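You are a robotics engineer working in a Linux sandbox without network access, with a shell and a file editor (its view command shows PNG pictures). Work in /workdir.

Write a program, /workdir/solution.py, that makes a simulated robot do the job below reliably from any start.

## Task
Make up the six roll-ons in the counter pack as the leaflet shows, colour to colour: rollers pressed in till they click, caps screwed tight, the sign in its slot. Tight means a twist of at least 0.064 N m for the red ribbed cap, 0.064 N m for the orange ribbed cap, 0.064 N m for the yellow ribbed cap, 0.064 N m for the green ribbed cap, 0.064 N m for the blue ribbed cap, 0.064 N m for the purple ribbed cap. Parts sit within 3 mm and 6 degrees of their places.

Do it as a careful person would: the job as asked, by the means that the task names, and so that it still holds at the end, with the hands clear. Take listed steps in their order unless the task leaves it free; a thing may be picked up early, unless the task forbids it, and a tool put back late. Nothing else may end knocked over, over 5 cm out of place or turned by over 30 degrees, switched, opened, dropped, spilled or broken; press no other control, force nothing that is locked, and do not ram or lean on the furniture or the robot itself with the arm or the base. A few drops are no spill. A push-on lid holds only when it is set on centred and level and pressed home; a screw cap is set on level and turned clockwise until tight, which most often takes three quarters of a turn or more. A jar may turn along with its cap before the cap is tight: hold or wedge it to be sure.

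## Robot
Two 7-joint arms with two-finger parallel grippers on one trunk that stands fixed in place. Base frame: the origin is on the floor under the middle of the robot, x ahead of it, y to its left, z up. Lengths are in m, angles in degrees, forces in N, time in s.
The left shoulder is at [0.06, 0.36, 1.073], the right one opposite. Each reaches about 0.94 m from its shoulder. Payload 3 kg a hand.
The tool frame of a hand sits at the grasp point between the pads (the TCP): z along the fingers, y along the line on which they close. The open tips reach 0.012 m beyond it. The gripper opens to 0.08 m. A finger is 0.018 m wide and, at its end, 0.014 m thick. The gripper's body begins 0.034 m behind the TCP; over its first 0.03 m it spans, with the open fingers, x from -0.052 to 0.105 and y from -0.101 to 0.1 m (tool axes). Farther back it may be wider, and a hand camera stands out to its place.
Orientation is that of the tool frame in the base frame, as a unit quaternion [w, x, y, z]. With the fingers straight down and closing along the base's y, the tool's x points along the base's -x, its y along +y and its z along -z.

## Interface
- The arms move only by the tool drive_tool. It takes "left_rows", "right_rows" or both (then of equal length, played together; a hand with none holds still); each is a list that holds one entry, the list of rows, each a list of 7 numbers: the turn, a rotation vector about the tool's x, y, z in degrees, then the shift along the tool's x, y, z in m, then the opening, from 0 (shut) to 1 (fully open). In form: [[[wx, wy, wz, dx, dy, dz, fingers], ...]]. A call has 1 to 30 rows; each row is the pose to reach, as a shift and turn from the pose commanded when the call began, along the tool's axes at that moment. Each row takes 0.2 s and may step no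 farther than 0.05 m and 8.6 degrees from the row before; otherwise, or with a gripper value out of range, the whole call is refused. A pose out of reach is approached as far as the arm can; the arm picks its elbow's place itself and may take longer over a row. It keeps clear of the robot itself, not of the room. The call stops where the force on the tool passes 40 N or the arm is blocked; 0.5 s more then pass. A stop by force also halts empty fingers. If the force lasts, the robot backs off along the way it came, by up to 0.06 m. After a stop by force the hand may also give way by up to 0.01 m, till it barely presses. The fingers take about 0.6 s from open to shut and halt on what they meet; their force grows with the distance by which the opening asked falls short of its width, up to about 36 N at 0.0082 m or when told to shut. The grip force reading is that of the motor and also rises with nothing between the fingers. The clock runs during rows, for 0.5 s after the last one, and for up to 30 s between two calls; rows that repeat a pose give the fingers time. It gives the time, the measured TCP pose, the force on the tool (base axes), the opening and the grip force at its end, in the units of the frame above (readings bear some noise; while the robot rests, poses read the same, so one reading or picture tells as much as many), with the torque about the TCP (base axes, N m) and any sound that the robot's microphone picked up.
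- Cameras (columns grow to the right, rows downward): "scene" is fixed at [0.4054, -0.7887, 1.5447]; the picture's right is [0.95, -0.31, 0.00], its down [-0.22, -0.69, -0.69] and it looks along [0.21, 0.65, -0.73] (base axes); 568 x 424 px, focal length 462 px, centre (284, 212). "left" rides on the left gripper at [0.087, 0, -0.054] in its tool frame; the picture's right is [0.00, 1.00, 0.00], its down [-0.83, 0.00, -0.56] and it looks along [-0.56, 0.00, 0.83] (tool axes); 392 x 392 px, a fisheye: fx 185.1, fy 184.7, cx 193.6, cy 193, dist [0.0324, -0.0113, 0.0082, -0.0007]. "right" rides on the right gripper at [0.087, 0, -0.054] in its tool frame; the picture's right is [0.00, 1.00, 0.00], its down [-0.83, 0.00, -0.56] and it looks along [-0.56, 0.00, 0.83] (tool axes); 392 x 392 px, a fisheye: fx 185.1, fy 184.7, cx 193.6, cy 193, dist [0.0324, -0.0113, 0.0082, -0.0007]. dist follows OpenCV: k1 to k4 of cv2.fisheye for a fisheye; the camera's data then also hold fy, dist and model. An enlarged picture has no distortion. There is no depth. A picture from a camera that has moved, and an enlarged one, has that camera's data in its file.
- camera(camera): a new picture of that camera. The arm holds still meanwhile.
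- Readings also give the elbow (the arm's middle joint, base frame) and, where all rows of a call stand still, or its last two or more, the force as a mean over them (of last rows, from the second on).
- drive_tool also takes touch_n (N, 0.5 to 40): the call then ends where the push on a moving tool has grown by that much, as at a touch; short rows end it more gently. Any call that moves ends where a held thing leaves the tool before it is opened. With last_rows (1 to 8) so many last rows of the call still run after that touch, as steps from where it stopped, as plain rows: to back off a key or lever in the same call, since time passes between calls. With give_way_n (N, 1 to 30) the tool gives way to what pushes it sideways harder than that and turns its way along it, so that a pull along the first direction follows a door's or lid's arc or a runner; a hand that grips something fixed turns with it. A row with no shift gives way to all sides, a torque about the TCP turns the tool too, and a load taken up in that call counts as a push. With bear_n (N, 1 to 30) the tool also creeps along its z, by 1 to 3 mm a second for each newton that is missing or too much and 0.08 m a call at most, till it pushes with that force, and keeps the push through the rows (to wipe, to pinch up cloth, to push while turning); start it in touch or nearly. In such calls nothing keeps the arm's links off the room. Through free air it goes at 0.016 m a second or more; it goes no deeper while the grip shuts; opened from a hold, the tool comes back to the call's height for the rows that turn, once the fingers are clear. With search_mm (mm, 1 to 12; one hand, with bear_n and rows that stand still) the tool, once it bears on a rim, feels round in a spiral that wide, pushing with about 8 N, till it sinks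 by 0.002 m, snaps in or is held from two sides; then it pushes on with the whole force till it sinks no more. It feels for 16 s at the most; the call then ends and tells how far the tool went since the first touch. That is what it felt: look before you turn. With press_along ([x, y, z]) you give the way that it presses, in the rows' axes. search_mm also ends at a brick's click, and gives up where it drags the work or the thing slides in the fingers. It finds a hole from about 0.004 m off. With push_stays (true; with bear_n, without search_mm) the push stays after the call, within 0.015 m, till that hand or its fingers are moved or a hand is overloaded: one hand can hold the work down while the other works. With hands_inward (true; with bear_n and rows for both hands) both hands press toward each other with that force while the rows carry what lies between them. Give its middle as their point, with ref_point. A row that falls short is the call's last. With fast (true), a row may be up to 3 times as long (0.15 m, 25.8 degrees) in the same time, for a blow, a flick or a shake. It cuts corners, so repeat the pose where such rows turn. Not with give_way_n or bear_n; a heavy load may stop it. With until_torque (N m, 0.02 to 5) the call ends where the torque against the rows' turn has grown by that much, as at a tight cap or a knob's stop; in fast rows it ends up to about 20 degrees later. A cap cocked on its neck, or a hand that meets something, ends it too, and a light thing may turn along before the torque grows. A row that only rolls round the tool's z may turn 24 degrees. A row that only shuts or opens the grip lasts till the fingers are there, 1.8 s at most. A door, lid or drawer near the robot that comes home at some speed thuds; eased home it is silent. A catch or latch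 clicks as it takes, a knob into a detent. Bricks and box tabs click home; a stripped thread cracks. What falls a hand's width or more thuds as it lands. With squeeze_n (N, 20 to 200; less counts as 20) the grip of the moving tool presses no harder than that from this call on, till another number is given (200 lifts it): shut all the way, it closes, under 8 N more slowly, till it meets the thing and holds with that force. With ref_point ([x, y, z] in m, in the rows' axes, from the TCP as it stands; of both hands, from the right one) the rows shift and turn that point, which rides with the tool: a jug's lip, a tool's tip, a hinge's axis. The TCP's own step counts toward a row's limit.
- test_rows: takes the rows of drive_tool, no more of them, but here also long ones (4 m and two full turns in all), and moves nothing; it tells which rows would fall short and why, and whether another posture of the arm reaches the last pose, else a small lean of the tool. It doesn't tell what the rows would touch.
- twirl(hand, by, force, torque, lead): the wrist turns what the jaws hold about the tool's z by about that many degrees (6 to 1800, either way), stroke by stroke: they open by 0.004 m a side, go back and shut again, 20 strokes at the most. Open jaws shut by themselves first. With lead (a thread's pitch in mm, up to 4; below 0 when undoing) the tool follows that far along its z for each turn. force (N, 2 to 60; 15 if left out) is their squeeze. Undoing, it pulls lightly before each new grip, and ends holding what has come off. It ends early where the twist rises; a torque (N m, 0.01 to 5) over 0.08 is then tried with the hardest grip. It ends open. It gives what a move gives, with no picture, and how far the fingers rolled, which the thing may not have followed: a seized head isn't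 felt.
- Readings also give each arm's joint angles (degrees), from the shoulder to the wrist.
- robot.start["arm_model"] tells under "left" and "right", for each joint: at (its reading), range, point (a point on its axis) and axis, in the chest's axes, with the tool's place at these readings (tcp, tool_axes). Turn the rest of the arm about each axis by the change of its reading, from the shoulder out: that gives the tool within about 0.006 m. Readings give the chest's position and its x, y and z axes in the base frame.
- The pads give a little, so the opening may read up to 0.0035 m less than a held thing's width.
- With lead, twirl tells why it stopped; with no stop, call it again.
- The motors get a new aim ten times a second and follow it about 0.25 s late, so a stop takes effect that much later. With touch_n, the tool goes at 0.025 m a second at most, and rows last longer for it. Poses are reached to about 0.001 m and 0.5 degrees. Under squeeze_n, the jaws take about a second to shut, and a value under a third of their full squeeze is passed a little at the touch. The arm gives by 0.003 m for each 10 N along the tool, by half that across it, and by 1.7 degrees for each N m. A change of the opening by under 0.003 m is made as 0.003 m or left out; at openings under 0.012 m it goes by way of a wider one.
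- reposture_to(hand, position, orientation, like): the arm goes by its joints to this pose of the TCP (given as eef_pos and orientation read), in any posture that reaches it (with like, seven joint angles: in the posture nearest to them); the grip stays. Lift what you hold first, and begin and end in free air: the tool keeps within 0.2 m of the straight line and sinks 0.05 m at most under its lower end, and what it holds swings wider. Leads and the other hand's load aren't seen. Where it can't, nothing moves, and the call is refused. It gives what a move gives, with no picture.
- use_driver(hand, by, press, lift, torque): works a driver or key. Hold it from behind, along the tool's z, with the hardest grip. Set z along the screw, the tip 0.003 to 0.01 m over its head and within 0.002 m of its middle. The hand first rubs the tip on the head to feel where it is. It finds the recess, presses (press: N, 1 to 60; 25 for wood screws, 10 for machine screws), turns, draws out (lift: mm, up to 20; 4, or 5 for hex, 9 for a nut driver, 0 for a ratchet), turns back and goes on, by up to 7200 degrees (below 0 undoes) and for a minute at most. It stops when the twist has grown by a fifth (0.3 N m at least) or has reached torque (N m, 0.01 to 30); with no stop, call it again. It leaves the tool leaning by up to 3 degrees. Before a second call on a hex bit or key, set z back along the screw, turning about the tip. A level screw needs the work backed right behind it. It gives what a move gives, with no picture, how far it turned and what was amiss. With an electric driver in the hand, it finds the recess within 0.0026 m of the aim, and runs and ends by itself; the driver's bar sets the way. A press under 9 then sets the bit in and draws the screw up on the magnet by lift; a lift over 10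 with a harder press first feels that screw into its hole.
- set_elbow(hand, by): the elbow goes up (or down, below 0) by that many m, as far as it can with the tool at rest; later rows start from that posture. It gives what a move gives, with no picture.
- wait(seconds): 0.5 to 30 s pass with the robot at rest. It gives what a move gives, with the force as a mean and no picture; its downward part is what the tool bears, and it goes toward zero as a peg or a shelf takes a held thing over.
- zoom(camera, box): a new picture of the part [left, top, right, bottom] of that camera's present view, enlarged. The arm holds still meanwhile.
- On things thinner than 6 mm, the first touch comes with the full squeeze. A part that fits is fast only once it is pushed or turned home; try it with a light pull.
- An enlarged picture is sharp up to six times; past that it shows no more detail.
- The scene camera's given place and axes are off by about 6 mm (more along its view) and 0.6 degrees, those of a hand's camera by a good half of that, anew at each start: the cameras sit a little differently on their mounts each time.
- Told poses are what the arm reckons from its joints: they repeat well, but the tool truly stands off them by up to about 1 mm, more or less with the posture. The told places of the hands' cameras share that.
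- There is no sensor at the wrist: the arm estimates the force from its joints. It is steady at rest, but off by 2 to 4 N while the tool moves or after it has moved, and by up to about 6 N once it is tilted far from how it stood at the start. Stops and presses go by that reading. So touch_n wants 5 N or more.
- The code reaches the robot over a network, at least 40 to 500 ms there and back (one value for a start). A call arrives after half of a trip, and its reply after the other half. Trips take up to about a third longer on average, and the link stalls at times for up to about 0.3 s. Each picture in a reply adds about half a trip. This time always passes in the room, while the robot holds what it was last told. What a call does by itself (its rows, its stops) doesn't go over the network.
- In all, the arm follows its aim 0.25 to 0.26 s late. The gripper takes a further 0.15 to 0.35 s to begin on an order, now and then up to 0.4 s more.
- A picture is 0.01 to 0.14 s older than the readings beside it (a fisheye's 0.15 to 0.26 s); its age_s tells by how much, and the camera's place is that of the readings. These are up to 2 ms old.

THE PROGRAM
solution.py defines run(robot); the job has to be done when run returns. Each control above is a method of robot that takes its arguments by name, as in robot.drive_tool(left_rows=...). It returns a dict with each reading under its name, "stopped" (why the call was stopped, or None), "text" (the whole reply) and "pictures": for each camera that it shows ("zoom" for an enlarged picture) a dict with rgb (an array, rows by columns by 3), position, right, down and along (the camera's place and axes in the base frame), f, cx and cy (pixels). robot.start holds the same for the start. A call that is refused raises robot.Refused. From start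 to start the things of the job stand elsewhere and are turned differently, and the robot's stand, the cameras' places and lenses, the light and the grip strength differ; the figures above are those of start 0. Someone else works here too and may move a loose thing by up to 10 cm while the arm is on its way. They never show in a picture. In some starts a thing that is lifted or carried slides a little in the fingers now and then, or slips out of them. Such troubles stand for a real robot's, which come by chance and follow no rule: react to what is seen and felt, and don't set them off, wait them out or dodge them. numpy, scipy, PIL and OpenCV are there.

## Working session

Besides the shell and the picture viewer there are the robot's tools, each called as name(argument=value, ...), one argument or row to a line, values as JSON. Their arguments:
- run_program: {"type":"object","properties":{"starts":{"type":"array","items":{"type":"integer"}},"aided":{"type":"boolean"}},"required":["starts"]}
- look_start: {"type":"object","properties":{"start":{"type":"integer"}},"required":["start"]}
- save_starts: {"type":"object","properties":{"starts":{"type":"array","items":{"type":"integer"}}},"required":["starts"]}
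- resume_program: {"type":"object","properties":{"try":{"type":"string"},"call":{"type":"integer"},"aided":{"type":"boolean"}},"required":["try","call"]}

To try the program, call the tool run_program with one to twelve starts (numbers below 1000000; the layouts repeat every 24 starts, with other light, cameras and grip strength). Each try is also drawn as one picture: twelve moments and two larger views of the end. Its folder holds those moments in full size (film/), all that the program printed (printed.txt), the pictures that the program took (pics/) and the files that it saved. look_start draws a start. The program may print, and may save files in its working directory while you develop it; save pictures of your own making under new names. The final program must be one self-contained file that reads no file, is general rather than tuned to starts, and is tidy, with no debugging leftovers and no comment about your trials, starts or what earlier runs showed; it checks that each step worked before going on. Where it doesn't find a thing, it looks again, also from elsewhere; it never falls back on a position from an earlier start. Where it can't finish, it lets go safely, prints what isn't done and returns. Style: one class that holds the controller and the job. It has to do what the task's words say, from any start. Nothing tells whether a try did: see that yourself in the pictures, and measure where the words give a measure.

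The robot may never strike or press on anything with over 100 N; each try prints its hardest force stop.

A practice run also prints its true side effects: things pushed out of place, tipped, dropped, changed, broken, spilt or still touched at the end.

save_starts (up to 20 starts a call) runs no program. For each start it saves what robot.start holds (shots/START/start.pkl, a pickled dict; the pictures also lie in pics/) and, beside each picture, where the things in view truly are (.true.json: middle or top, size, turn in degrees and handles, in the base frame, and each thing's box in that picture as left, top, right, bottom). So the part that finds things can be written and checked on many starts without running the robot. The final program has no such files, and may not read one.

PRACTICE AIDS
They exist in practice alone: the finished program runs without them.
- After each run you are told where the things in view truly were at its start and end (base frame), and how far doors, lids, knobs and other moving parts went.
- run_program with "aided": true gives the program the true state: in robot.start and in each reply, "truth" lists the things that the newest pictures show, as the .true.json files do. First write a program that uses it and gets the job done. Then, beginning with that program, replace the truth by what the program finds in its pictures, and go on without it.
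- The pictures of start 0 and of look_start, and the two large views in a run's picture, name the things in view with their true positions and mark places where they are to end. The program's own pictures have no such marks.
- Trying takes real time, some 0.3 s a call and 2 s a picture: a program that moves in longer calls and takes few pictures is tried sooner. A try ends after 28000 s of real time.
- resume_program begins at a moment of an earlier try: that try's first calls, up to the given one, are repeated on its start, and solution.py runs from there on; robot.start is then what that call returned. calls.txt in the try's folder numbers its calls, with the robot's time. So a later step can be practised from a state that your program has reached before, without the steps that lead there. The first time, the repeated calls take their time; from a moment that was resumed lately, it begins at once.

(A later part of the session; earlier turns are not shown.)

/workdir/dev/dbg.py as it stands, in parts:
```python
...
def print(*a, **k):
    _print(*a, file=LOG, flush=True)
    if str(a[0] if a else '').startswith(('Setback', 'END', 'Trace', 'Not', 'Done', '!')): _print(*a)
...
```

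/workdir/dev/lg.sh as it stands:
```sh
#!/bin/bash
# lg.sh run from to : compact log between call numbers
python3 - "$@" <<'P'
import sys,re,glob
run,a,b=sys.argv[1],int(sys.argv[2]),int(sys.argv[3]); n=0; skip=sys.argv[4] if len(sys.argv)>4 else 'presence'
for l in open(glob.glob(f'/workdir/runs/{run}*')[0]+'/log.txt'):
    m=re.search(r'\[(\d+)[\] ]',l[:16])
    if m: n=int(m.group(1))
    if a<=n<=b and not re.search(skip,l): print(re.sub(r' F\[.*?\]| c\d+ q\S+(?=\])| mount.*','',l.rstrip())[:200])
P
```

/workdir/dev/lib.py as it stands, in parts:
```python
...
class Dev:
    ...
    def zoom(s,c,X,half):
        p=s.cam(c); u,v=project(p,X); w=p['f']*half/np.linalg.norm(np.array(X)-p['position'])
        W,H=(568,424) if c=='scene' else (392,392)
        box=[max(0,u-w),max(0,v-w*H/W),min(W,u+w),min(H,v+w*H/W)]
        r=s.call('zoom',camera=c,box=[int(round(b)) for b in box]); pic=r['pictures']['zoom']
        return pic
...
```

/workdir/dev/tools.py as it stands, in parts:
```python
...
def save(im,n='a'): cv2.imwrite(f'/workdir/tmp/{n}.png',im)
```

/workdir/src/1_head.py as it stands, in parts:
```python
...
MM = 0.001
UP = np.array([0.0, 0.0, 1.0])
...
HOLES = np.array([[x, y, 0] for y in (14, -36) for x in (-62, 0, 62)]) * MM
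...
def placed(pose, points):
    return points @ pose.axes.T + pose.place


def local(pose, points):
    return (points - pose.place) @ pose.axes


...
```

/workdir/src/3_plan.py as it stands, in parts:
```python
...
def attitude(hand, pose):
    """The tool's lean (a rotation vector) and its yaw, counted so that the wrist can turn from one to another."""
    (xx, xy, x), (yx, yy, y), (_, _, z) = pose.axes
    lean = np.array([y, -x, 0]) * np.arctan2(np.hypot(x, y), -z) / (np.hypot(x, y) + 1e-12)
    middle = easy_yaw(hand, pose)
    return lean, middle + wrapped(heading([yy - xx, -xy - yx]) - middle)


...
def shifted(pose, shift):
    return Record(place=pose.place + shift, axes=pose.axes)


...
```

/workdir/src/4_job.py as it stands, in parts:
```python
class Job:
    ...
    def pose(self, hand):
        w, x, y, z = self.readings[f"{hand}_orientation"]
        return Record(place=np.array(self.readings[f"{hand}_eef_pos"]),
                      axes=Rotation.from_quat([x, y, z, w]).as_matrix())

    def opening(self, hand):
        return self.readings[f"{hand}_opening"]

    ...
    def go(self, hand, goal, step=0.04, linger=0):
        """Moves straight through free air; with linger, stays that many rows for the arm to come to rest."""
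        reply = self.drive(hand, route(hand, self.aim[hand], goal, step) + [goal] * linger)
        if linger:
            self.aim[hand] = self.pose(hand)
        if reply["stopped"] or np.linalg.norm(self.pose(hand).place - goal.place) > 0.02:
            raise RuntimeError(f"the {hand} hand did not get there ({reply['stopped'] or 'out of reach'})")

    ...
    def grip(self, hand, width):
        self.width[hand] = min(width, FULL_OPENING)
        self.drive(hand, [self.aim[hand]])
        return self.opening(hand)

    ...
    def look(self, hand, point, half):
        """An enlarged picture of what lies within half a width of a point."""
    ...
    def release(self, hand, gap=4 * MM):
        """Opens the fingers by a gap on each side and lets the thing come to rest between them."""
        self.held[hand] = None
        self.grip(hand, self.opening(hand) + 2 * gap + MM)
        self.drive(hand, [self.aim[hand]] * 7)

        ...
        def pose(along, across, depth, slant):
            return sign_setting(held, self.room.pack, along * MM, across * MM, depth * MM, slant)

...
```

```bash
cd /workdir && sed -n 340,660p src/4_job.py; cat dev/dbg.py dev/build.py dev/m2.py
```

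```text
        return min(holes, key=lambda hole: placed(self.room.pack, HOLES[hole])[1], default=0)

    def set_down(self, hand):
        """Leaves the held part in the open, so that it can be taken in a better way."""
        held, room = self.held[hand], self.room
        self.take_turn(hand)
        poses = list(islice(resting_places(hand, held, self.aim[hand].place, room), 150))
        if not poses:
            raise RuntimeError(f"there is no room to set the {held.kind} down")

        def is_handy(pose):
            grasp = best_grasp(in_room(pose, held), self.hole_for(held), room, fetch=False)
            return grasp is not None and grasp.merit > 0.5

        pose = next(filter(is_handy, poses), poses[0])
        self.travel(hand, shifted(pose, 0.012 * UP), linger=4)
        self.touch(hand, pose, 6)
        self.release(hand)
        room.parts.append(in_room(pose, held))
        self.rise(hand, pose.place[2] + 0.04)

    def put_sign_back(self):
        home = self.held["left"].home
        self.travel("left", at_least(home, 0.9))
        self.arrive("left", shifted(home, -0.025 * home.axes[:, 2]))
        self.touch("left", home)
        self.release("left", 6 * MM)
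        self.rise("left", home.place[2] + 0.04)

    def free_hands(self):
        """Sets down what the hands hold and parks them."""
        for hand in sorted(SIDE, key=lambda hand: self.held[hand] is None):
            self.go(hand, self.aim[hand], linger=4)
            if self.held[hand]:
                self.put_sign_back() if self.held[hand].kind == "sign" else self.set_down(hand)
            self.park(hand)

    def slide(self, pose, spots, shift, *moving):
        """Presses the fingertips on a loose thing's top and draws it along."""
        hand, tool = pressing(pose, spots, shift, self.room, *moving)
        if hand is None:
            raise RuntimeError("there is no place to press on what has to slide")
        self.take_turn(hand)
        self.travel(hand, tool, PRESS_WIDTH, linger=4)
        if self.touch(hand, shifted(tool, -0.013 * UP)) < MM:
            raise RuntimeError("what has to slide is not there")
        self.bear(hand, 14, 5, [shifted(self.aim[hand], share * shift) for share in np.linspace(0, 1, 25)])
        self.rise(hand, self.aim[hand].place[2] + 0.03)
        return hand

    def slide_tray(self, side, shift):
        tray, (x, _, _, top) = self.room.trays[side], FITTINGS[side][1]
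        self.tray_homes.setdefault(side, tray.place)
        self.slide(tray, [(x, y, top, 0) for y in (0, -0.04, 0.04)], shift, tray, *riders(self.room, side))
        self.survey()

    def return_trays(self):
        for side, home in self.tray_homes.items():
            for _ in range(3):
                if np.linalg.norm(home - self.room.trays[side].place) > 0.02:
                    self.slide_tray(side, home - self.room.trays[side].place)

    def bring_pack_near(self):
        for _ in range(3):
            pack, shift = self.room.pack, pack_shift(self.room)
            reach = np.linalg.norm((placed(pack, np.vstack([HOLES, SLOT])) - shoulder("left"))[:, :2], axis=1).max()
            if np.linalg.norm(shift) < (0.035 if reach < UPRIGHT_REACH + 0.008 else MM):
                return
            spots = [(0, y, PACK_TOP, 90) for y in (-0.011, 0.037)] + [(x, -0.005, PACK_TOP, 0) for x in (-0.031, 0.031)]
            spots += [(x, y, PACK_TOP, yaw) for x, y, yaw in
                      ((-0.084, 0, 0), (0.084, 0, 0), (-0.04, -0.011, 90), (0.04, -0.011, 90))]
            hand = self.slide(pack, spots, shift, pack)
            self.room.pack = level_pose(*(pack.place + shift)[:2], pack.yaw, PACK_TOP)
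            self.room.pack = self.seek_pack(hand)

    # The job

    def put_in(self, hand, hole):
        """Sets the held part into or onto its place in the pack."""
        held, spare = self.held[hand], 8 * MM
        for _ in range(3):
            axes = self.hover(hand, lambda: setting(hand, held, hole, self.room)).axes
            goal = carrying(held, axes, seated(self.room.pack, held.kind, hole).centre + PROUD[held.kind] * UP)
            self.arrive(hand, shifted(goal, (ENTRY[held.kind] + 5 * MM) * UP))
            deepest = shifted(goal, -spare * UP)
            if self.touch(hand, deepest) > spare + ENTRY[held.kind] / 2:
                self.bear(hand, 10, 2, search_mm=4, press_along=(-UP @ axes).tolist())
                self.touch(hand, shifted(self.aim[hand], (deepest.place[2] - self.aim[hand].place[2]) * UP))
            if 2 * MM - spare < self.pose(hand).place[2] - goal.place[2] < ENTRY[held.kind] / 2:
                self.release(hand)
                self.done.append((held.kind, hole))
                self.rise(hand, goal.place[2] + 0.03)
                return
        raise RuntimeError(f"the {held.kind} does not go in")

    def over_hole(self, hand, hole, height):
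        """The upright pose of the hand over a hole, at the yaw that it has."""
        return Record(place=placed(self.room.pack, HOLES[hole]) * (1 - UP) + height * UP,
                      axes=tool_axes(attitude(hand, self.aim[hand])[1]))

    def feel_top(self, hand, kind, hole):
        """Brings the shut fingertips down on a plug or a cap. Returns how far it stands proud of its seat."""
        goal = self.over_hole(hand, hole, TOP[kind] + FINGERTIP)
        self.arrive(hand, shifted(goal, 0.015 * UP))
        self.grip(hand, 0)
        self.touch(hand, shifted(goal, -6 * MM * UP), 6)
        proud = self.pose(hand).place[2] - goal.place[2]
        if proud < -3 * MM:
            self.forget(kind, hole)
            raise RuntimeError(f"the {kind} is gone from the {COLOURS[hole]} bottle")
        return proud

    def press_plug(self, hand, hole):
        """Presses a plug in till it clicks, or is felt to be home already."""
        self.feel_top(hand, "plug", hole)
        for force in (25, 30):
            if "snap" in self.bear(hand, force, 10):
                return
        if self.feel_top(hand, "plug", hole) > 0.8 * MM:
            raise RuntimeError(f"the plug does not click into the {COLOURS[hole]} bottle")

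    def twist_cap(self, hand, hole, force, proud):
        """One stroke on a cap. The press keeps the bottle from turning along, up to a twist that grows with it."""
        start = self.over_hole(hand, hole, SEAT["cap"] + 8 * MM + proud)
        start.axes = tool_axes(easy_yaw(hand, start) + STROKE / 2)
        self.width[hand] = 0.037
        self.go(hand, Record(place=self.aim[hand].place, axes=start.axes))
        self.arrive(hand, start, 0.01)
        self.close_on(hand, Record(kind="cap", colour=hole), *OPENINGS["cap"]["direct"])
        self.held[hand], start = None, self.aim[hand]
        try:
            self.bear(hand, force, 7, [Record(place=start.place, axes=start.axes @ turn("z", angle))
                                       for angle in np.linspace(0, STROKE, 23)])
        finally:
            self.release(hand, 8 * MM)

    def screw_cap(self, hand, hole):
        """Runs a cap down, and gives it a hard last stroke once it is felt to be on its seat."""
        for proud in (6 * MM, 4 * MM, 2 * MM):
            self.twist_cap(hand, hole, 12, proud)
        for _ in range(4):
            self.rise(hand, TOP["cap"] + FINGERTIP + 0.015)
            proud = self.feel_top(hand, "cap", hole)
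            self.rise(hand, TOP["cap"] + FINGERTIP + 0.015)
            self.twist_cap(hand, hole, 30 if proud < 1.2 * MM else 15, max(proud, 0))
            if proud < 1.2 * MM:
                return
        raise RuntimeError(f"the {COLOURS[hole]} cap does not run down")

    def secure(self, kind, hole):
        spot = placed(self.room.pack, HOLES[hole])
        hands = [hand for hand in SIDE if np.linalg.norm((spot - shoulder(hand))[:2]) < UPRIGHT_REACH + 0.008]
        hand = min(hands or ["left"], key=lambda hand: np.linalg.norm(self.aim[hand].place - spot))
        self.take_turn(hand)
        self.hover(hand, lambda: self.over_hole(hand, hole, TOP[kind]))
        (self.press_plug if kind == "plug" else self.screw_cap)(hand, hole)
        self.fast.append((kind, hole))
        self.rise(hand, TOP[kind] + 0.04)

    def make_room(self, parts, merit):
        """Moves a neighbour or a tray, if that gives a grasp with a better merit."""
        room, options = self.room, []
        for part in parts:
            hole = self.hole_for(part)
            for other in room.parts:
                if other is not part and part_distance(other, part.centre) < 0.04:
                    rest = Record(**{**vars(room), "parts": [one for one in room.parts if one is not other]})
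                    after = best_grasp(part, hole, rest)
                    for fetch in [grasp for hand in SIDE for grasp in grasps(hand, other, room, ["fetch"])[:1]]:
                        options += [(min(after.merit, fetch.merit), fetch, None)] if after else []
            index = [other is part for other in room.parts].index(True)
            for side, tray in room.trays.items():
                if box_distance(local(tray, part.centre)[:2], TRAY_HALF) < 0.12:
                    for shift in tray_shifts(room, side):
                        slid = after_slide(room, side, shift)
                        after = best_grasp(slid.parts[index], hole, slid)
                        options += [(after.merit - 1, side, shift)] if after else []
        gain, thing, shift = max(options, key=lambda option: option[0], default=(-np.inf, None, None))
        if gain <= merit + 0.5:
            return False
        if shift is not None:
            self.slide_tray(thing, shift)
            return True
        other = self.inspect(thing)
        fetch = grasps(thing.hand, other, self.room, ["fetch"])
        if fetch:
            self.pick(fetch[0])
            self.set_down(thing.hand)
        return True

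    def advance(self, kind):
        """Puts in the handiest part of a kind, or makes one handier."""
        parts = sorted((part for part in self.room.parts if part.kind == kind), key=lambda part: part.centre[0])
        if not parts:
            raise RuntimeError(f"a {kind} was not found")
        grasp = None
        for fetch, part in product((False, True), parts):
            option = best_grasp(part, self.hole_for(part), self.room, fetch)
            if option and (grasp is None or option.merit > grasp.merit):
                grasp = option
            if grasp and grasp.merit > -1:
                break
        if (grasp is None or grasp.merit < -2.5) and self.make_room(parts, grasp.merit if grasp else -99):
            return
        if grasp is None:
            raise RuntimeError(f"there is no way to grasp a {kind}")
        part = self.inspect(grasp)
        grasp = best_grasp(part, self.hole_for(part), self.room)
        if grasp is None:
            return
        self.pick(grasp)
        if grasp.way == "fetch":
            self.set_down(grasp.hand)
        else:
            self.put_in(self.hand_over(grasp.hand) if grasp.way == "hand over" else grasp.hand, self.hole_for(part))

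    def take_sign(self):
        if self.room.sign is None:
            raise RuntimeError("the sign was not found")
        if sign_grasp(self.room) is None:
            for shift in tray_shifts(self.room, "left"):
                if sign_grasp(after_slide(self.room, "left", shift)):
                    self.slide_tray("left", shift)
                    return
        room, shots = self.room, []
        self.take_turn("left")
        along, facing = room.sign.axes.T[:2]
        views = [view for view in viewpoints("left", room.sign.place, (0.3,), (45, 60), obstacles(room))
                 if abs(view.back @ facing) > 0.5]
        for view in max(permutations(views, 2), key=lambda pair: (pair[0].back - pair[1].back) @ along, default=[]):
            self.travel("left", view.pose, FULL_OPENING, linger=8)
            shots.append(self.look("left", room.sign.place, 0.1))
        room.sign, quality = fit_sign(room.sign, shots, SIGN_PLAY)
        held = sign_grasp(room)
        if quality < 0.5 or held is None:
            raise RuntimeError("the sign is not where it can be taken")
        back = -held.home.axes[:, 2]
        self.travel("left", shifted(held.home, 0.04 * back), 0.016)
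        self.arrive("left", shifted(held.home, 0.035 * back))
        if self.touch("left", held.home) > 4 * MM:
            raise RuntimeError("the fingers met the sign's edge")
        self.close_on("left", held, 0.7, 5)
        self.go("left", shifted(held.home, 0.03 * back), 5 * MM)
        room.sign = None

    def slot_sign(self):
        """Feels for the slot with one corner, draws that to the slot's end, levels the sign and lowers it."""
        held = self.held["left"]

        def pose(along, across, depth, slant):
            return sign_setting(held, self.room.pack, along * MM, across * MM, depth * MM, slant)

        def enters(across, overlap):
            self.arrive("left", pose(-5, across, -5, SIGN_SLANT))
            if self.touch("left", pose(-5, across, 9, SIGN_SLANT), 5) > 4 * MM:
                return False
            self.go("left", pose(overlap, across, 9, SIGN_SLANT), 2 * MM)
            for slant in (8, 5, 2.5, 0):
                self.touch("left", pose(overlap, across, 9, slant))
            return self.touch("left", pose(overlap - 0.5, across, 24, 0)) < 7 * MM

        for overlap in (2, 4):
            for across in (0, 0.7, -0.7, 1.4, -1.4):
                self.hover("left", lambda: pose(0, 0, -20, 0))
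                if enters(across, overlap):
                    self.release("left", 6 * MM)
                    self.sign_in, self.room.sign = True, slotted_sign(self.room.pack)
                    self.rise("left", 0.92)
                    return
        raise RuntimeError("the sign does not go in")

    def advance_job(self):
        """Does the next step. Returns False if there is none."""
        loose = [entry for entry in self.done if entry[0] != "bottle" and entry not in self.fast]
        missing = [kind for kind in SHAPES for hole in range(6) if (kind, hole) not in self.done]
        if self.sign_in:
            return False
        if self.held["left"]:
            self.slot_sign()
        else:
            self.bring_pack_near()
            self.secure(*loose[0]) if loose else self.advance(missing[0]) if missing else self.take_sign()
        return True

    def undone(self):
        finished = [entry for entry in self.done if entry[0] == "bottle"] + self.fast
        parts = [f"{COLOURS[hole]} {kind}" for kind in SHAPES for hole in range(6) if (kind, hole) not in finished]
        return parts + ["sign"] * (not self.sign_in or self.room.sign is None)

    def run(self):
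        while self.steps_left > 0:
            try:
                self.free_hands()
                self.survey()
                while self.steps_left > 0 and self.advance_job():
                    self.steps_left -= 1
                if self.sign_in:
                    self.survey()
                    self.return_trays()
                break
            except (RuntimeError, self.robot.Refused) as setback:
                print(f"Setback: {setback}.")
                self.steps_left -= 4
        for _ in range(3):
            try:
                self.free_hands()
                break
            except (RuntimeError, self.robot.Refused) as setback:
                print(f"Setback: {setback}.")
        print(f"Not done: {', '.join(self.undone())}." if self.undone() else "Done.")


def run(robot):
    Job(robot).run()


# ---- debugging harness (aided runs only) ----
import pickle, time, base64, traceback
np.set_printoptions(precision=1, suppress=True, linewidth=200)
_print = print; LOG = open('log.txt', 'w')
def print(*a, **k):
    _print(*a, file=LOG, flush=True)
    if str(a[0] if a else '').startswith(('Setback', 'END', 'Trace', 'Not', 'Done', '!')): _print(*a)
class Spy:
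    def __init__(s, robot): s.r, s.n, s.truth, s.start, s.Refused, s.t = robot, N0, robot.start.get('truth') or [], dict(robot.start), robot.Refused, 0
    def __getattr__(s, name):
        def f(**k):
            r = getattr(s.r, name)(**k); s.n += 1; s.t = r.get('t', s.t); s.last = r
            if r.get('truth') is not None: s.truth = r['truth']
            extra = [l for l in r['text'].split('\n') if not any(l.startswith(w) for w in ('left_', 'right_', 'chest', 't:')) and 'stops so far' not in l and 'joints allow' not in l] if name != 'zoom' else []
            if extra and (VERB or 'touch_n' not in k): print(f'   [{s.n}]', ' | '.join(extra)[:260])
            return r
        return f
def brief(a):
    if isinstance(a, Record):
        if hasattr(a, 'way'): return f'{a.hand} {a.way} m{a.merit:.1f} {a.part.kind}{a.part.colour} {a.part.centre*1e3} yaw{attitude(a.hand,a.pose)[1]-easy_yaw(a.hand,a.pose):.0f} lean{np.degrees(np.linalg.norm(attitude(a.hand,a.pose)[0])):.0f}'
        return ''
    if isinstance(a, np.ndarray): return str(a * 1e3)
    return str(a) if isinstance(a, (str, int, float)) else ''
class Dbg(Job):
    def err(s, p):
        T = [t for t in s.robot.truth if p.kind in t['name'] and (p.colour is None or COLOURS[p.colour] in t['name'])]
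        if not T: return None, 'no truth'
        t = min(T, key=lambda t: np.linalg.norm(p.centre - t['centre'])); e = (np.array(t['centre']) - p.centre) * 1e3
        if p.kind == 'plug' and np.linalg.norm(e) > 15: return None, 'no truth'
        return e, f"tilt {t['tilt']} (est {np.degrees(np.arccos(np.clip(p.axis[2], -1, 1))):.0f})"
    def pack_err(s):
        T = [t for t in s.robot.truth if 'pack' in t['name']]
        return f"pack err {(T[0]['centre'] - s.room.pack.place)[:2] * 1e3} {wrapped(T[0]['yaw'] - s.room.pack.yaw):.1f}" if T else ''
    def look(s, hand, point, half):
        p = super().look(hand, point, half)
        open('shots.pkl', 'ab').write(pickle.dumps((s.robot.n, {k: v for k, v in vars(p).items() if k not in ('rgb', 'labels', 'gaps')}, s.mount[hand], s.white[hand], s.robot.truth))); return p
    def survey(s):
        super().survey(); r = s.room
        print('  survey', s.pack_err(), 'sign', r.sign is not None, ' '.join(f'{p.kind[0]}{p.colour if p.colour is not None else ""}:{p.quality*100:.0f}' for p in r.parts), 'mount', s.mount['left'] * 1e3, s.mount['right'] * 1e3)
    def sight_pack(s, hand, above):
        old = s.room.pack
        try: return super().sight_pack(hand, above)
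        finally:
            o = f'  sight {s.pack_err()} moved {(s.room.pack.place - old.place)[:2] * 1e3} {s.room.pack.yaw-old.yaw:.1f}'
            if s.held[hand] and s.held[hand].kind != 'sign':
                e, t = s.err(in_room(s.pose(hand), s.held[hand])); o += f' HELD {s.held[hand].kind} {None if e is None else e @ s.pose(hand).axes} {t}'
                if e is not None and np.linalg.norm(e) > 3: o = '!' + o
            if s.held[hand] and s.held[hand].kind == 'sign':
                T = [t for t in s.robot.truth if 'sign' in t['name']]
                if T: o += f" HELD sign {(T[0]['centre'] - placed(s.pose(hand), s.held[hand].place)) @ s.pose(hand).axes * 1e3} tilt {T[0]['tilt']}"
            print(o)
    def inspect(s, g):
        p = super().inspect(g); print(f'  INSP {p.kind} q{p.quality:.2f} vote {p.vote:.2f} err', *s.err(p)); return p
    def touch(s, hand, goal, force=7):
        d = super().touch(hand, goal, force); print(f'  touch [{s.robot.n}] short {d*1e3:.1f} z {s.pose(hand).place[2]*1e3:.1f} F{np.array(s.readings[hand+"_force"])}'); return d
    def bear(s, hand, force, still, poses=(), **o):
        r = super().bear(hand, force, still, poses, **o); print(f'  bear [{s.robot.n}] {force} {"search" if "search_mm" in o else ""} at {s.pose(hand).place*1e3} F{np.array(s.readings[hand+"_force"])} op {s.opening(hand)*1e3:.1f}'); return r
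    def close_on(s, hand, held, a, b):
        super().close_on(hand, held, a, b); print(f'  grip {s.opening(hand)*1e3:.1f} F{np.array(s.readings[hand+"_force"])}')
    def checkpoint(s):
        st = {k: v for k, v in vars(s).items() if k not in ('robot', 'lens', 'readings')}
        st['lens'] = {h: {**{k: s.lens[h][k] for k in ('f', 'cx', 'cy')}, 'rgb': [0] * 392} for h in SIDE}
        st['readings'] = {k: v for k, v in s.readings.items() if k not in ('pictures', 'truth')}
        open('states.pkl', 'ab').write(pickle.dumps((s.robot.n, st)))
def logged(name, save):
    inner = getattr(Dbg, name)
    def f(s, *a, **k):
        if save: s.checkpoint()
        print(f'{"*" if save else ""}[{s.robot.n} t{s.robot.t:.0f} c{time.process_time():.0f} q{s.readings["left_joint angles"][2]:.0f},{s.readings["right_joint angles"][2]:.0f}] {name}', *map(brief, a))
        try: return inner(s, *a, **k)
        except RuntimeError: s.checkpoint(); raise
    setattr(Dbg, name, f)
for name in ('pick', 'hand_over', 'put_in', 'set_down', 'slide_tray', 'make_room', 'advance', 'secure', 'slide', 'take_sign', 'slot_sign', 'survey', 'seek_pack', 'free_hands'):
    if hasattr(Dbg, name): logged(name, name in ('advance', 'secure', 'take_sign', 'slot_sign', 'put_in', 'hand_over', 'free_hands', 'slide_tray'))
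_presence = presence
def presence(shots, room, kind, hole):
    v = _presence(shots, room, kind, hole); print(f'  presence {kind}{hole} {v:.2f}'); return v
def run(robot):
    spy = Spy(robot)
    if STATE:
        job = Dbg.__new__(Dbg); vars(job).update(pickle.loads(base64.b64decode(STATE))); job.robot = spy
    else: job = Dbg(spy)
    try: main(job)
    except Exception: print('Trace', traceback.format_exc()[-420:])
    print('END', spy.n, 'calls t', spy.t, 'cpu %.0f' % time.process_time(), 'done', len(job.done), 'fast', len(job.fast), 'sign', job.sign_in)
"""build.py final | dbg [main.py] [RUNDIRPREFIX call]"""
import sys,glob,pickle,base64
src=''.join(open(f).read() for f in sorted(glob.glob('/workdir/src/*.py')))
if sys.argv[1]!='final':
    main=open(sys.argv[2]).read() if len(sys.argv)>2 and sys.argv[2]!='-' else 'def main(job): job.run()\n'
    st,n='',0
    if len(sys.argv)>3:
        f=open(glob.glob(f'/workdir/runs/{sys.argv[3]}')[0]+'/states.pkl','rb'); n=int(sys.argv[4]); S={}
        while True:
            try: k,v=pickle.load(f); S.setdefault(k,v)
            except EOFError: break
        st=base64.b64encode(pickle.dumps(S[n])).decode()
    src+=f'\nSTATE={st!r}\nN0={n}\nVERB=False\nPAD=0\n'+open('/workdir/dev/dbg.py').read()+main
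open('/workdir/solution.py','w').write(src); compile(src,'s','exec')
def main(job):
    job.readings.update(job.robot.wait(seconds=0.5))
    if not isinstance(job.tray_homes,dict) or any(isinstance(v,Record) for v in job.tray_homes.values()): job.tray_homes={}
    try:
        while job.advance_job(): job.steps_left-=1
        job.survey(); job.return_trays(); job.free_hands(); print('! undone',job.undone())
    except RuntimeError as e: print('Setback',e); job.run()
```

```bash
cd /workdir && ls runs | tail -8; sed -n 1000,1020p runs/039_start6/calls.txt | cut -c1-260; grep -n "\[96[0-9] \|\[9[7-9][0-9]\]\|\[10[01][0-9]" runs/039_start6/log.txt | head -40; cat dev/tr.py; python3 dev/tr.py 039_start6 "green ribbed" | tail -12
```

```text
037_start4
038_start4
039_start0
039_start1
039_start2
039_start3
039_start5
039_start6
1000 2072.3 s drive_tool
1001 2073.3 s drive_tool
1002 2080.2 s drive_tool
1003 2081.5 s drive_tool
1004 2084.2 s drive_tool
1005 2086.4 s drive_tool
1006 2088.5 s drive_tool
1007 2090.0 s drive_tool
1008 2096.8 s drive_tool
1009 2098.5 s drive_tool
1010 2100.3 s drive_tool
1011 2102.4 s drive_tool
1012 2103.7 s drive_tool
1013 2111.3 s drive_tool
1014 2116.0 s drive_tool
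1015 2120.6 s drive_tool
1016 2120.9 s zoom
1017 2125.7 s drive_tool
1018 2126.0 s zoom
1019 2128.5 s drive_tool
1020 2130.6 s drive_tool
264:*[963 t1979 c145 q-23,-1] secure cap 3
267:  bear [972] 12  at [757.8  25.2 825.7] F[2.3 0.5 2.8] op 20.5
269:  bear [982] 12  at [757.7  25.3 823.6] F[3.2 1.2 3.5] op 20.5
271:  bear [992] 12  at [758.3  25.2 821.4] F[2.2 1.8 3.7] op 20.5
272:  touch [1000] short 5.8 z 840.3 F[2.  1.8 1.6]
274:  bear [1009] 30  at [760.2  24.7 819.1] F[1.9 1.2 5.2] op 20.1
275:*[1012 t2104 c146 q29,-1] advance cap
276:   [1014] heard: thud
278:[1018 t2126 c152 q14,23] pick right fetch m1.0 cap0 [ 739.4 -297.9  756.5] yaw-16 lean0
import sys,pickle,glob
run,name=sys.argv[1:3]
f=open(glob.glob(f'/workdir/runs/{run}*')[0]+'/shots.pkl','rb'); last=None; ln=0
while True:
    try: n,d,m,w,T=pickle.load(f)
    except EOFError: break
    y=[(t['centre'],t['tilt'],t['yaw']) for t in T if name in t['name']]
    if y:
        if last is None or max(abs(a-b) for a,b in zip(y[0][0],last[0][0]))>.004: print(ln,'->',n,d['hand'],y)
        last=y; ln=n
0 -> 6 left [([0.859, -0.333, 0.757], 90, -135.0)]
562 -> 583 left [([0.829, -0.328, 0.757], 90, 45.0)]
699 -> 720 left [([0.818, -0.326, 0.757], 90, 45.0)]
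934 -> 956 left [([0.757, 0.026, 0.869], 0, -56.0)]
956 -> 965 left [([0.756, 0.025, 0.82], 0, -56.0)]
965 -> 1016 right [([0.652, 0.15, 0.75], 90, -126.0)]
2843 -> 2855 left [([0.634, 0.202, 0.75], 90, -39.0)]
```

```bash
cd /workdir && cat > dev/m3.py <<'E'
def main(job):
    r=job.robot; job.readings.update(r.start); h='left'
    job.aim[h]=job.pose(h); job.held[h]=None; job.width[h]=0
    def show(tag):
        job.look(h, placed(job.room.pack,HOLES[3])+0.04*UP, 0.04)
        T=[(t['name'][:14],t['centre'],t['tilt'],t['yaw']) for t in r.truth if 'green' in t['name']]
        print('!',tag,job.pose(h).place*1e3,'op %.1f'%(job.opening(h)*1e3),np.array(job.readings[h+'_force']),job.readings[h+'_grasp_force'],T)
    print('! start',job.pose(h).place*1e3, attitude(h,job.pose(h)))
    job.release(h,8*MM); show('rel')
    for k in range(3):
        job.go(h,shifted(job.aim[h],0.01*UP),0.025); show('up')
E
python3 dev/build.py dbg dev/m3.py '039_start6*' 963
```

```text
(no output)
```

resume_program(
  try="039_start6",
  call=1009,
  aided=true,
)

```text
start 6: the program ran to its end; ended at 2107 s after 9 calls; force stops 0; side effects: ro cap green is still touched; picture: runs/040_start6/film.png
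truly, at the start (base frame, m): counter pack middle [0.814, 0.097, 0.755], turned 147.0 degrees; red slim bottle middle [0.811, 0.377, 0.778], turned 23.0 degrees; orange slim bottle middle [0.642, 0.428, 0.778], turned -108.0 degrees; yellow slim bottle middle [0.707, 0.237, 0.75], turned 171.0 degrees; green slim bottle middle [0.628, 0.361, 0.778], turned -59.0 degrees; blue slim bottle middle [0.776, 0.29, 0.778], turned 56.0 degrees; purple slim bottle middle [0.651, 0.319, 0.778], turned -105.0 degrees; black sign middle [0.857, 0.387, 0.805], turned -98.0 degrees; roller plug middle [0.744, -0.117, 0.747], turned -25.0 degrees; red ribbed cap middle [0.782, -0.293, 0.757], turned -57.0 degrees; roller plug middle [0.74, -0.418, 0.747], turned 96.0 degrees; orange ribbed cap middle [0.636, -0.28, 0.757], turned 167.0 degrees; roller plug middle [0.841, -0.225, 0.753], turned -64.0 degrees; yellow ribbed cap middle [0.649, -0.337, 0.757], turned 146.0 degrees; roller plug middle [0.776, -0.17, 0.753], turned -88.0 degrees; green ribbed cap middle [0.859, -0.333, 0.757], turned -135.0 degrees
truly, at the end (base frame, m): counter pack middle [0.689, 0.03, 0.755], turned 148.0 degrees; red slim bottle middle [0.734, -0.014, 0.778], turned -145.0 degrees; orange slim bottle middle [0.682, 0.018, 0.778], turned 104.0 degrees; yellow slim bottle middle [0.628, 0.051, 0.778], turned 157.0 degrees; green slim bottle middle [0.761, 0.029, 0.804], turned 121.0 degrees; blue slim bottle middle [0.708, 0.061, 0.778], turned -34.0 degrees; purple slim bottle middle [0.655, 0.093, 0.778], turned 105.0 degrees; black sign middle [0.858, 0.387, 0.805], turned -98.0 degrees; roller plug middle [0.682, 0.018, 0.813], turned -146.0 degrees; red ribbed cap middle [0.739, -0.297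, 0.757], turned -56.0 degrees; roller plug middle [0.734, -0.014, 0.813], turned -78.0 degrees; orange ribbed cap middle [0.608, -0.285, 0.757], turned -13.0 degrees; roller plug middle [0.628, 0.051, 0.813], turned -12.0 degrees; yellow ribbed cap middle [0.603, -0.347, 0.757], turned 151.0 degrees; roller plug middle [0.762, 0.032, 0.839], turned 1.0 degrees; green ribbed cap middle [0.762, 0.032, 0.84], turned -48.0 degrees
! start [760.   24.7 819.1] (array([-0., -0.,  0.]), np.float64(-205.65424684584497))
! rel [759.8  24.5 819.3] op 37.0 [-0.1  0.3 -0.3] 0.1 [('green slim bot', [0.762, 0.029, 0.779], 5, 121.0), ('green ribbed c', [0.763, 0.031, 0.815], 5, -49.0)]
! up [758.2  25.4 824.2] op 37.3 [ 0.6  2.  -1.2] 0.1 [('green slim bot', [0.761, 0.03, 0.784], 4, 121.0), ('green ribbed c', [0.762, 0.032, 0.82], 4, -49.0)]
! up [757.9  25.2 834.3] op 37.3 [ 2.6  1.5 -1.6] 0.0 [('green slim bot', [0.761, 0.03, 0.794], 4, 121.0), ('green ribbed c', [0.762, 0.032, 0.83], 4, -48.0)]
! up [758.1  25.1 844.2] op 37.3 [-0.1  0.5 -1.3] 0.0 [('green slim bot', [0.761, 0.029, 0.804], 4, 121.0), ('green ribbed c', [0.762, 0.032, 0.84], 4, -48.0)]
END 972 calls t 2106.2 cpu 1 done 13 fast 6 sign False
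```

```bash
cd /workdir && ls runs/040_start6/pics; python3 - <<'E'
from PIL import Image; import glob
fs=sorted(glob.glob('/workdir/runs/040_start6/pics/*zoom.png'))
ims=[Image.open(f) for f in fs]; print(ims[0].size)
W=Image.new('RGB',(ims[0].size[0]*2,ims[0].size[1]))
W.paste(ims[0],(0,0)); W.paste(ims[-1],(ims[0].size[0],0)); W.save('/workdir/tmp/a.png')
E
```

```text
1078_zoom.json
1078_zoom.png
1080_zoom.json
1080_zoom.png
1082_zoom.json
1082_zoom.png
1085_zoom.json
1085_zoom.png
(392, 392)
```

View /workdir/tmp/a.png

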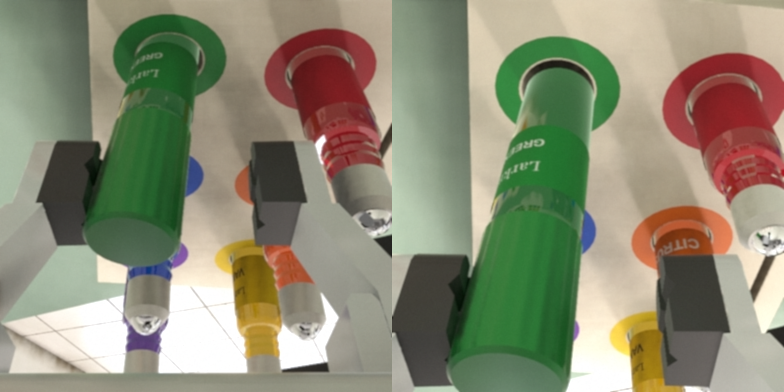

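```bash
cd /workdir && cat > dev/m3.py <<'E'
def main(job):
    r=job.robot; job.readings.update(r.start); h='left'
    job.aim[h]=job.pose(h); job.held[h]=None; job.width[h]=0
    def show(tag):
        job.look(h, job.pose(h).place, 0.02)
        T=[(np.round(local(job.pose(h),np.array(t['centre']))*1e3,1),t['tilt'],t['yaw']) for t in r.truth if 'green' in t['name']]
        print('!',tag,job.pose(h).place*1e3,'op %.1f'%(job.opening(h)*1e3),np.array(job.readings[h+'_force']),job.readings[h+'_grasp_force'],T)
    job.release(h,8*MM); show('rel')
    p=job.aim[h]
    job.go(h,shifted(p,-0.004*UP),0.002,linger=3); show('down4')
    job.go(h,p,0.002,linger=3); show('back')
    job.grip(h,0); show('regrip')
    job.release(h,8*MM); show('rel')
    job.release(h,4*MM); show('wider')
E
python3 dev/build.py dbg dev/m3.py '039_start6*' 963
```

```text
(no output)
```

resume_program(
  try="039_start6",
  call=1009,
  aided=true,
)

```text
start 6: the program ran to its end; ended at 2118 s after 15 calls; force stops 0; side effects: none; picture: runs/041_start6/film.png
truly, at the start (base frame, m): counter pack middle [0.814, 0.097, 0.755], turned 147.0 degrees; red slim bottle middle [0.811, 0.377, 0.778], turned 23.0 degrees; orange slim bottle middle [0.642, 0.428, 0.778], turned -108.0 degrees; yellow slim bottle middle [0.707, 0.237, 0.75], turned 171.0 degrees; green slim bottle middle [0.628, 0.361, 0.778], turned -59.0 degrees; blue slim bottle middle [0.776, 0.29, 0.778], turned 56.0 degrees; purple slim bottle middle [0.651, 0.319, 0.778], turned -105.0 degrees; black sign middle [0.857, 0.387, 0.805], turned -98.0 degrees; roller plug middle [0.744, -0.117, 0.747], turned -25.0 degrees; red ribbed cap middle [0.782, -0.293, 0.757], turned -57.0 degrees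; roller plug middle [0.74, -0.418, 0.747], turned 96.0 degrees; orange ribbed cap middle [0.636, -0.28, 0.757], turned 167.0 degrees; roller plug middle [0.841, -0.225, 0.753], turned -64.0 degrees; yellow ribbed cap middle [0.649, -0.337, 0.757], turned 146.0 degrees; roller plug middle [0.776, -0.17, 0.753], turned -88.0 degrees; green ribbed cap middle [0.859, -0.333, 0.757], turned -135.0 degrees
truly, at the end (base frame, m): counter pack middle [0.688, 0.028, 0.755], turned 147.0 degrees; red slim bottle middle [0.733, -0.017, 0.778], turned -146.0 degrees; orange slim bottle middle [0.681, 0.016, 0.778], turned 103.0 degrees; yellow slim bottle middle [0.628, 0.049, 0.778], turned 156.0 degrees; green slim bottle middle [0.76, 0.025, 0.778], turned 120.0 degrees; blue slim bottle middle [0.707, 0.058, 0.778], turned -34.0 degrees; purple slim bottle middle [0.655, 0.091, 0.778], turned 104.0 degrees; black sign middle [0.858, 0.387, 0.805], turned -98.0 degrees; roller plug middle [0.681, 0.016, 0.813], turned -147.0 degrees; red ribbed cap middle [0.739, -0.297, 0.757], turned -56.0 degrees; roller plug middle [0.733, -0.017, 0.813], turned -79.0 degrees; orange ribbed cap middle [0.608, -0.285, 0.757], turned -13.0 degrees; roller plug middle [0.628, 0.049, 0.813], turned -13.0 degrees; yellow ribbed cap middle [0.603, -0.347, 0.757], turned 151.0 degrees; green ribbed cap middle [0.76, 0.025, 0.814], turned -50.0 degrees; roller plug middle [0.655, 0.091, 0.813], turned -10.0 degrees
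! rel [759.8  24.5 819.3] op 37.0 [-0.1  0.3 -0.3] 0.1 [(array([-0.5, -5. , 40.3]), 5, 121.0), (array([ 0. , -7.2,  4.3]), 5, -49.0)]
! down4 [759.6  24.5 818.3] op 37.3 [ 0.2  2.8 11.7] 0.0 [(array([-0.2, -4.8, 40.3]), 4, 121.0), (array([ 0.2, -7.3,  4.4]), 5, -48.0)]
! back [759.6  24.9 818.3] op 37.3 [0.8 1.8 9.4] 0.1 [(array([ 0. , -4.6, 40.3]), 5, 121.0), (array([-0. , -7.9,  4.3]), 5, -48.0)]
! regrip [761.   26.3 819. ] op 20.1 [ 1.6  3.7 11.6] 36.5 [(array([-0.3,  0.2, 41. ]), 1, 121.0), (array([0.1, 0.3, 5. ]), 1, -49.0)]
! rel [760.8  26.2 819.5] op 37.0 [1.8 1.  1.3] 0.0 [(array([-0.4,  1. , 41.5]), 0, 120.0), (array([-0.2,  1.4,  5.5]), 0, -50.0)]
! wider [760.8  26.2 819.3] op 46.2 [ 1.3  0.4 -0.6] 0.0 [(array([-0.3,  1. , 41.3]), 0, 120.0), (array([-0.2,  1.4,  5.3]), 0, -50.0)]
END 978 calls t 2117.8 cpu 1 done 13 fast 6 sign False
```

```bash
cd /workdir && for d in runs/039_*; do echo $d $(ls $d/pics | wc -l) pics; tail -1 $d/calls.txt; ls -l --time-style=full-iso $d/pics | sed -n '2p;$p' | awk '{print $7}'; ls -l --time-style=full-iso $d/log.txt $d/film.png| awk '{print $7}'; done; dev/lg.sh 039_start2 0 2000 'touch|grip|bear' | cut -c1-170 | head -150
```

```text
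runs/039_start0 2266 pics
2494 4461.2 s reposture_to
00:00:00.000000000
00:00:00.000000000
00:00:00.000000000
04:07:23.903955847
runs/039_start1 866 pics
2421 6232.7 s drive_tool
00:00:00.000000000
00:00:00.000000000
00:00:00.000000000
04:42:50.812033584
runs/039_start2 570 pics
1474 3098.3 s drive_tool
00:00:00.000000000
00:00:00.000000000
00:00:00.000000000
03:56:01.271930897
runs/039_start3 5272 pics
3771 6149.3 s drive_tool
00:00:00.000000000
00:00:00.000000000
00:00:00.000000000
04:45:25.920732328
runs/039_start5 870 pics
835 1545.0 s drive_tool
00:00:00.000000000
00:00:00.000000000
00:00:00.000000000
03:41:40.910658496
runs/039_start6 2478 pics
2870 5436.3 s drive_tool
00:00:00.000000000
00:00:00.000000000
00:00:00.000000000
04:20:57.047985567
*[0 t0] free_hands
[4 t8] survey
  survey pack err [ 0.5 -0. ] 0.2 sign True b1:84 b4:81 b0:74 b2:68 c5:87 b5:64 c1:83 p:77 c0:77 c3:74 c2:74 p:74 c4:70 p:68 b3:47 p:61 p:58 p:49
[97 t144] slide   [-40. -50.   0.]
[103 t190] seek_pack left
*[108 t198] advance bottle
  INSP bottle q0.82 vote 1.00 err [ 0.4 -0.1  0. ] tilt 0 (est 0)
[112 t210] pick left direct m1.0 bottle0 [588.6 484.1 778. ] yaw32 lean0
*[120 t224] put_in left 0
  sight pack err [0.4 0.2] -0.1 moved [-0.1 -0. ] 0.0 HELD bottle [-0.8  0.7  0.1] tilt 1 (est 0)
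*[130 t246] advance bottle
  INSP bottle q0.87 vote 1.00 err [ 0.3 -0.3  0. ] tilt 0 (est 0)
[135 t260] pick left direct m1.0 bottle1 [619.7 289.3 778. ] yaw52 lean0
*[144 t275] put_in left 1
  sight pack err [ 0.2 -0.3] -0.4 moved [-0.8 -0.4] 0.3 HELD bottle [-0.6 -0.6 -0. ] tilt 0 (est 0)
*[154 t296] advance bottle
  INSP bottle q0.83 vote 1.00 err [ 0.  -0.9 -0.1] tilt 71 (est 72)
[159 t309] pick left hand over m1.0 bottle5 [610.  333.9 765.1] yaw62 lean18
*[167 t323] hand_over left
*[185 t361] put_in right 5
  sight pack err [0.7 0.1] -0.4 moved [-0.5 -0.5] -0.1 HELD bottle [-0.3  0.2  0.3] tilt 1 (est 0)
*[197 t401] advance bottle
  INSP bottle q0.73 vote 1.00 err [ 0.9 -0.7  0. ] tilt 0 (est 0)
[204 t418] pick left direct m1.0 bottle3 [623.1 357.7 778. ] yaw45 lean0
*[212 t432] put_in left 3
  sight pack err [-0.1  0.6] 0.0 moved [-0.2  0.5] 0.6 HELD bottle [-0.4  0.5  0.5] tilt 0 (est 0)
*[221 t453] advance bottle
  INSP bottle q0.89 vote 1.00 err [-0.1 -0.6  0. ] tilt 0 (est 0)
[226 t463] pick left direct m1.0 bottle4 [767.1 337.6 778. ] yaw-103 lean0
*[234 t477] put_in left 4
  sight pack err [ 0.2 -0.6] 0.0 moved [-0.3  0.2] -0.0 HELD bottle [0.6 0.5 0.6] tilt 0 (est 0)
*[246 t516] advance bottle
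[246 t516] make_room  -3.350492235771595
  INSP bottle q0.81 vote 1.00 err [ 0.5 -0.1  0.1] tilt 90 (est 90)
[251 t535] pick left fetch m-3.3 bottle2 [770.5 531.1 755.9] yaw125 lean51
[259 t551] set_down left
*[267 t572] advance bottle
  INSP bottle q0.83 vote 1.00 err [0.2 0.1 0.1] tilt 90 (est 90)
[271 t584] pick left hand over m1.0 bottle2 [760.8 218.9 749.9] yaw-16 lean0
*[280 t598] hand_over left
*[299 t641] put_in right 2
  sight pack err [0.5 0. ] -0.3 moved [-2.3 -0.6] -1.7 HELD bottle [ 0.  -0.4 -0. ] tilt 1 (est 0)
*[308 t661] advance plug
  INSP plug q0.67 vote 1.00 err [ 0.9  1.5 -0.2] tilt 90 (est 90)
[313 t672] pick right hand over m1.0 plugNone [ 606.1 -387.5  747.2] yaw58 lean0
*[322 t686] hand_over right
*[339 t721] put_in left 5
!  sight pack err [-0.3 -0.5] -0.3 moved [0.8 0.5] 0.1 HELD plug [-0.4 -0.3 -3.4] tilt 3 (est 0)
*[348 t740] secure plug 5
  sight pack err [-0.4 -0.4] -0.3 moved [ 0.1 -0.1] -0.0
   [356] heard: snap
*[358 t758] advance plug
  INSP plug q0.72 vote 1.00 err [ 1.9  0.3 -0.2] tilt 90 (est 90)
[365 t776] pick right hand over m1.0 plugNone [ 800.1 -264.3  753.2] yaw-41 lean0
*[373 t790] hand_over right
*[390 t832] put_in left 2
  sight pack err [ 0.4 -0.3] -0.4 moved [ 0.1 -0.1] 0.1 HELD plug [ 0.7 -0.6 -1. ] tilt 0 (est 0)
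*[399 t851] secure plug 2
  sight pack err [ 0.6 -0.4] -0.3 moved [-0.2  0.1] -0.0
   [407] heard: snap
*[409 t869] advance plug
  INSP plug q0.67 vote 1.00 err None no truth
[416 t886] pick right fetch m-0.6 plugNone [ 712.5 -371.1  747.2] yaw32 lean0
[425 t901] set_down right
*[431 t912] advance plug
  INSP plug q0.74 vote 1.00 err None no truth
[435 t922] pick right fetch m1.0 plugNone [ 709.3 -402.3  747.2] yaw33 lean0
[444 t940] set_down right
*[450 t951] advance plug
  INSP plug q0.71 vote 1.00 err None no truth
[454 t961] pick right hand over m0.5 plugNone [ 700.4 -400.6  747.2] yaw-132 lean0
*[463 t975] hand_over right
*[480 t1020] put_in left 4
  sight pack err [ 0.3 -0. ] -0.3 moved [ 0.3 -0.4] 0.0 HELD plug None no truth
*[490 t1040] secure plug 4
  sight pack err [ 0.4 -0.2] -0.4 moved [-0.1  0.2] 0.0
   [498] heard: snap
*[500 t1057] advance plug
  INSP plug q0.67 vote 1.00 err None no truth
[507 t1075] pick right fetch m0.8 plugNone [ 790.  -130.9  753.2] yaw-101 lean0
[515 t1089] set_down right
*[521 t1099] advance plug
  INSP plug q0.56 vote 1.00 err None no truth
[525 t1109] pick right hand over m1.0 plugNone [ 781.1 -160.5  753.2] yaw-61 lean0
*[533 t1123] hand_over right
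*[550 t1164] put_in left 1
  sight pack err [0.4 0.2] -0.4 moved [ 0.  -0.4] -0.0 HELD plug None no truth
*[559 t1183] secure plug 1
  sight pack err [0.7 0.1] -0.4 moved [-0.3  0.1] 0.0
   [567] heard: snap
*[569 t1200] advance plug
  INSP plug q0.72 vote 1.00 err [ 0.8 -0.7 -0.2] tilt 90 (est 90)
[573 t1214] pick left hand over m-0.5 plugNone [ 594.2 -126.3  753.2] yaw-0 lean0
*[581 t1228] hand_over left
*[597 t1261] put_in right 3
  sight pack err [1.1 0.2] -0.3 moved [-0.5 -0.2] -0.1 HELD plug [ 0.7 -0.6 -2.2] tilt 1 (est 0)
*[606 t1281] secure plug 3
  sight pack err [1.4 0.2] -0.3 moved [-0.3 -0. ] 0.0
   [614] heard: snap
*[616 t1298] advance plug
[616 t1298] make_room  -3.3008812155979927
  INSP plug q0.69 vote 1.00 err [ 1.3  1.5 -0.2] tilt 90 (est 90)
[620 t1312] pick right fetch m-3.3 plugNone [ 823.7 -322.5  753.2] yaw50 lean51
[628 t1327] set_down right
*[634 t1337] advance plug
  INSP plug q0.67 vote 1.00 err [ 0.9  0.8 -0.2] tilt 90 (est 90)
[638 t1348] pick right hand over m1.0 plugNone [ 780.1 -301.8  753.2] yaw44 lean0
*[646 t1361] hand_over right
*[662 t1395] put_in left 0
  sight pack err [0.4 0.1] -0.3 moved [1.  0.1] 0.0 HELD plug [ 1.4 -0.8 -0.9] tilt 0 (est 0)
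*[672 t1415] secure plug 0
  sight pack err [0.2 0.2] -0.4 moved [ 0.2 -0.1] 0.0
   [680] heard: snap
*[682 t1432] advance cap
  INSP cap q0.96 vote 0.12 err None no truth
[689 t1450] pick right hand over m0.3 cap4 [ 730.1 -121.7  756.5] yaw111 lean10
*[698 t1465] hand_over right
*[715 t1504] put_in left 4
  sight pack err [ 0.6 -0.2] -0.4 moved [-0.4  0.4] 0.0 HELD cap None no truth
*[725 t1525] secure cap 4
  sight pack err [0.4 0.2] -0.4 moved [ 0.2 -0.4] -0.0
*[773 t1640] advance cap
  INSP cap q0.95 vote -0.15 err None no truth
[780 t1660] pick right fetch m0.0 cap5 [ 587.8 -266.6  756.5] yaw-56 lean0
[788 t1674] set_down right
*[794 t1684] advance cap
  INSP cap q0.86 vote -0.13 err None no truth
[798 t1692] pick right hand over m0.6 cap5 [ 562.6 -419.6  750.5] yaw-129 lean0
*[806 t1705] hand_over right
*[823 t1749] put_in left 5
  sight pack err [ 0.4 -0.2] -0.2 moved [0.  0.4] -0.2 HELD cap None no truth
*[832 t1768] secure cap 5
  sight pack err [ 0.4 -0.2] -0.2 moved [0.  0.1] 0.0
*[881 t1886] advance cap
  INSP cap q0.96 vote 0.05 err [ 0.8 -0.5  0.5] tilt 90 (est 90)
[887 t1905] pick right fetch m-0.4 cap1 [ 678.2 -333.5  756.5] yaw77 lean12
[895 t1923] set_down right
*[901 t1936] advance cap
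  INSP cap q0.98 vote 0.08 err [0.2 0.6 0.5] tilt 90 (est 90)
[905 t1946] pick right hand over m0.6 cap1 [ 741.8 -301.6  756.5] yaw130 lean0
*[913 t1959] hand_over right
*[931 t1999] put_in left 1
  sight pack err [-0.3 -0.5] -0.3 moved [ 0.6 -0.7] 0.1 HELD cap [-0.2 -0.4 -0.1] tilt 1 (est 0)
*[941 t2019] secure cap 1
  sight pack err [-0.3 -0.4] -0.3 moved [-0.  -0.1] -0.0
*[990 t2137] advance cap
  INSP cap q0.89 vote 0.11 err [ 0.1  0.3 -0.5] tilt 90 (est 90)
[997 t2156] pick right fetch m-1.6 cap3 [ 544.9 -244.3  750.5] yaw116 lean0
[1005 t2176] set_down right
*[1011 t2189] advance cap
```

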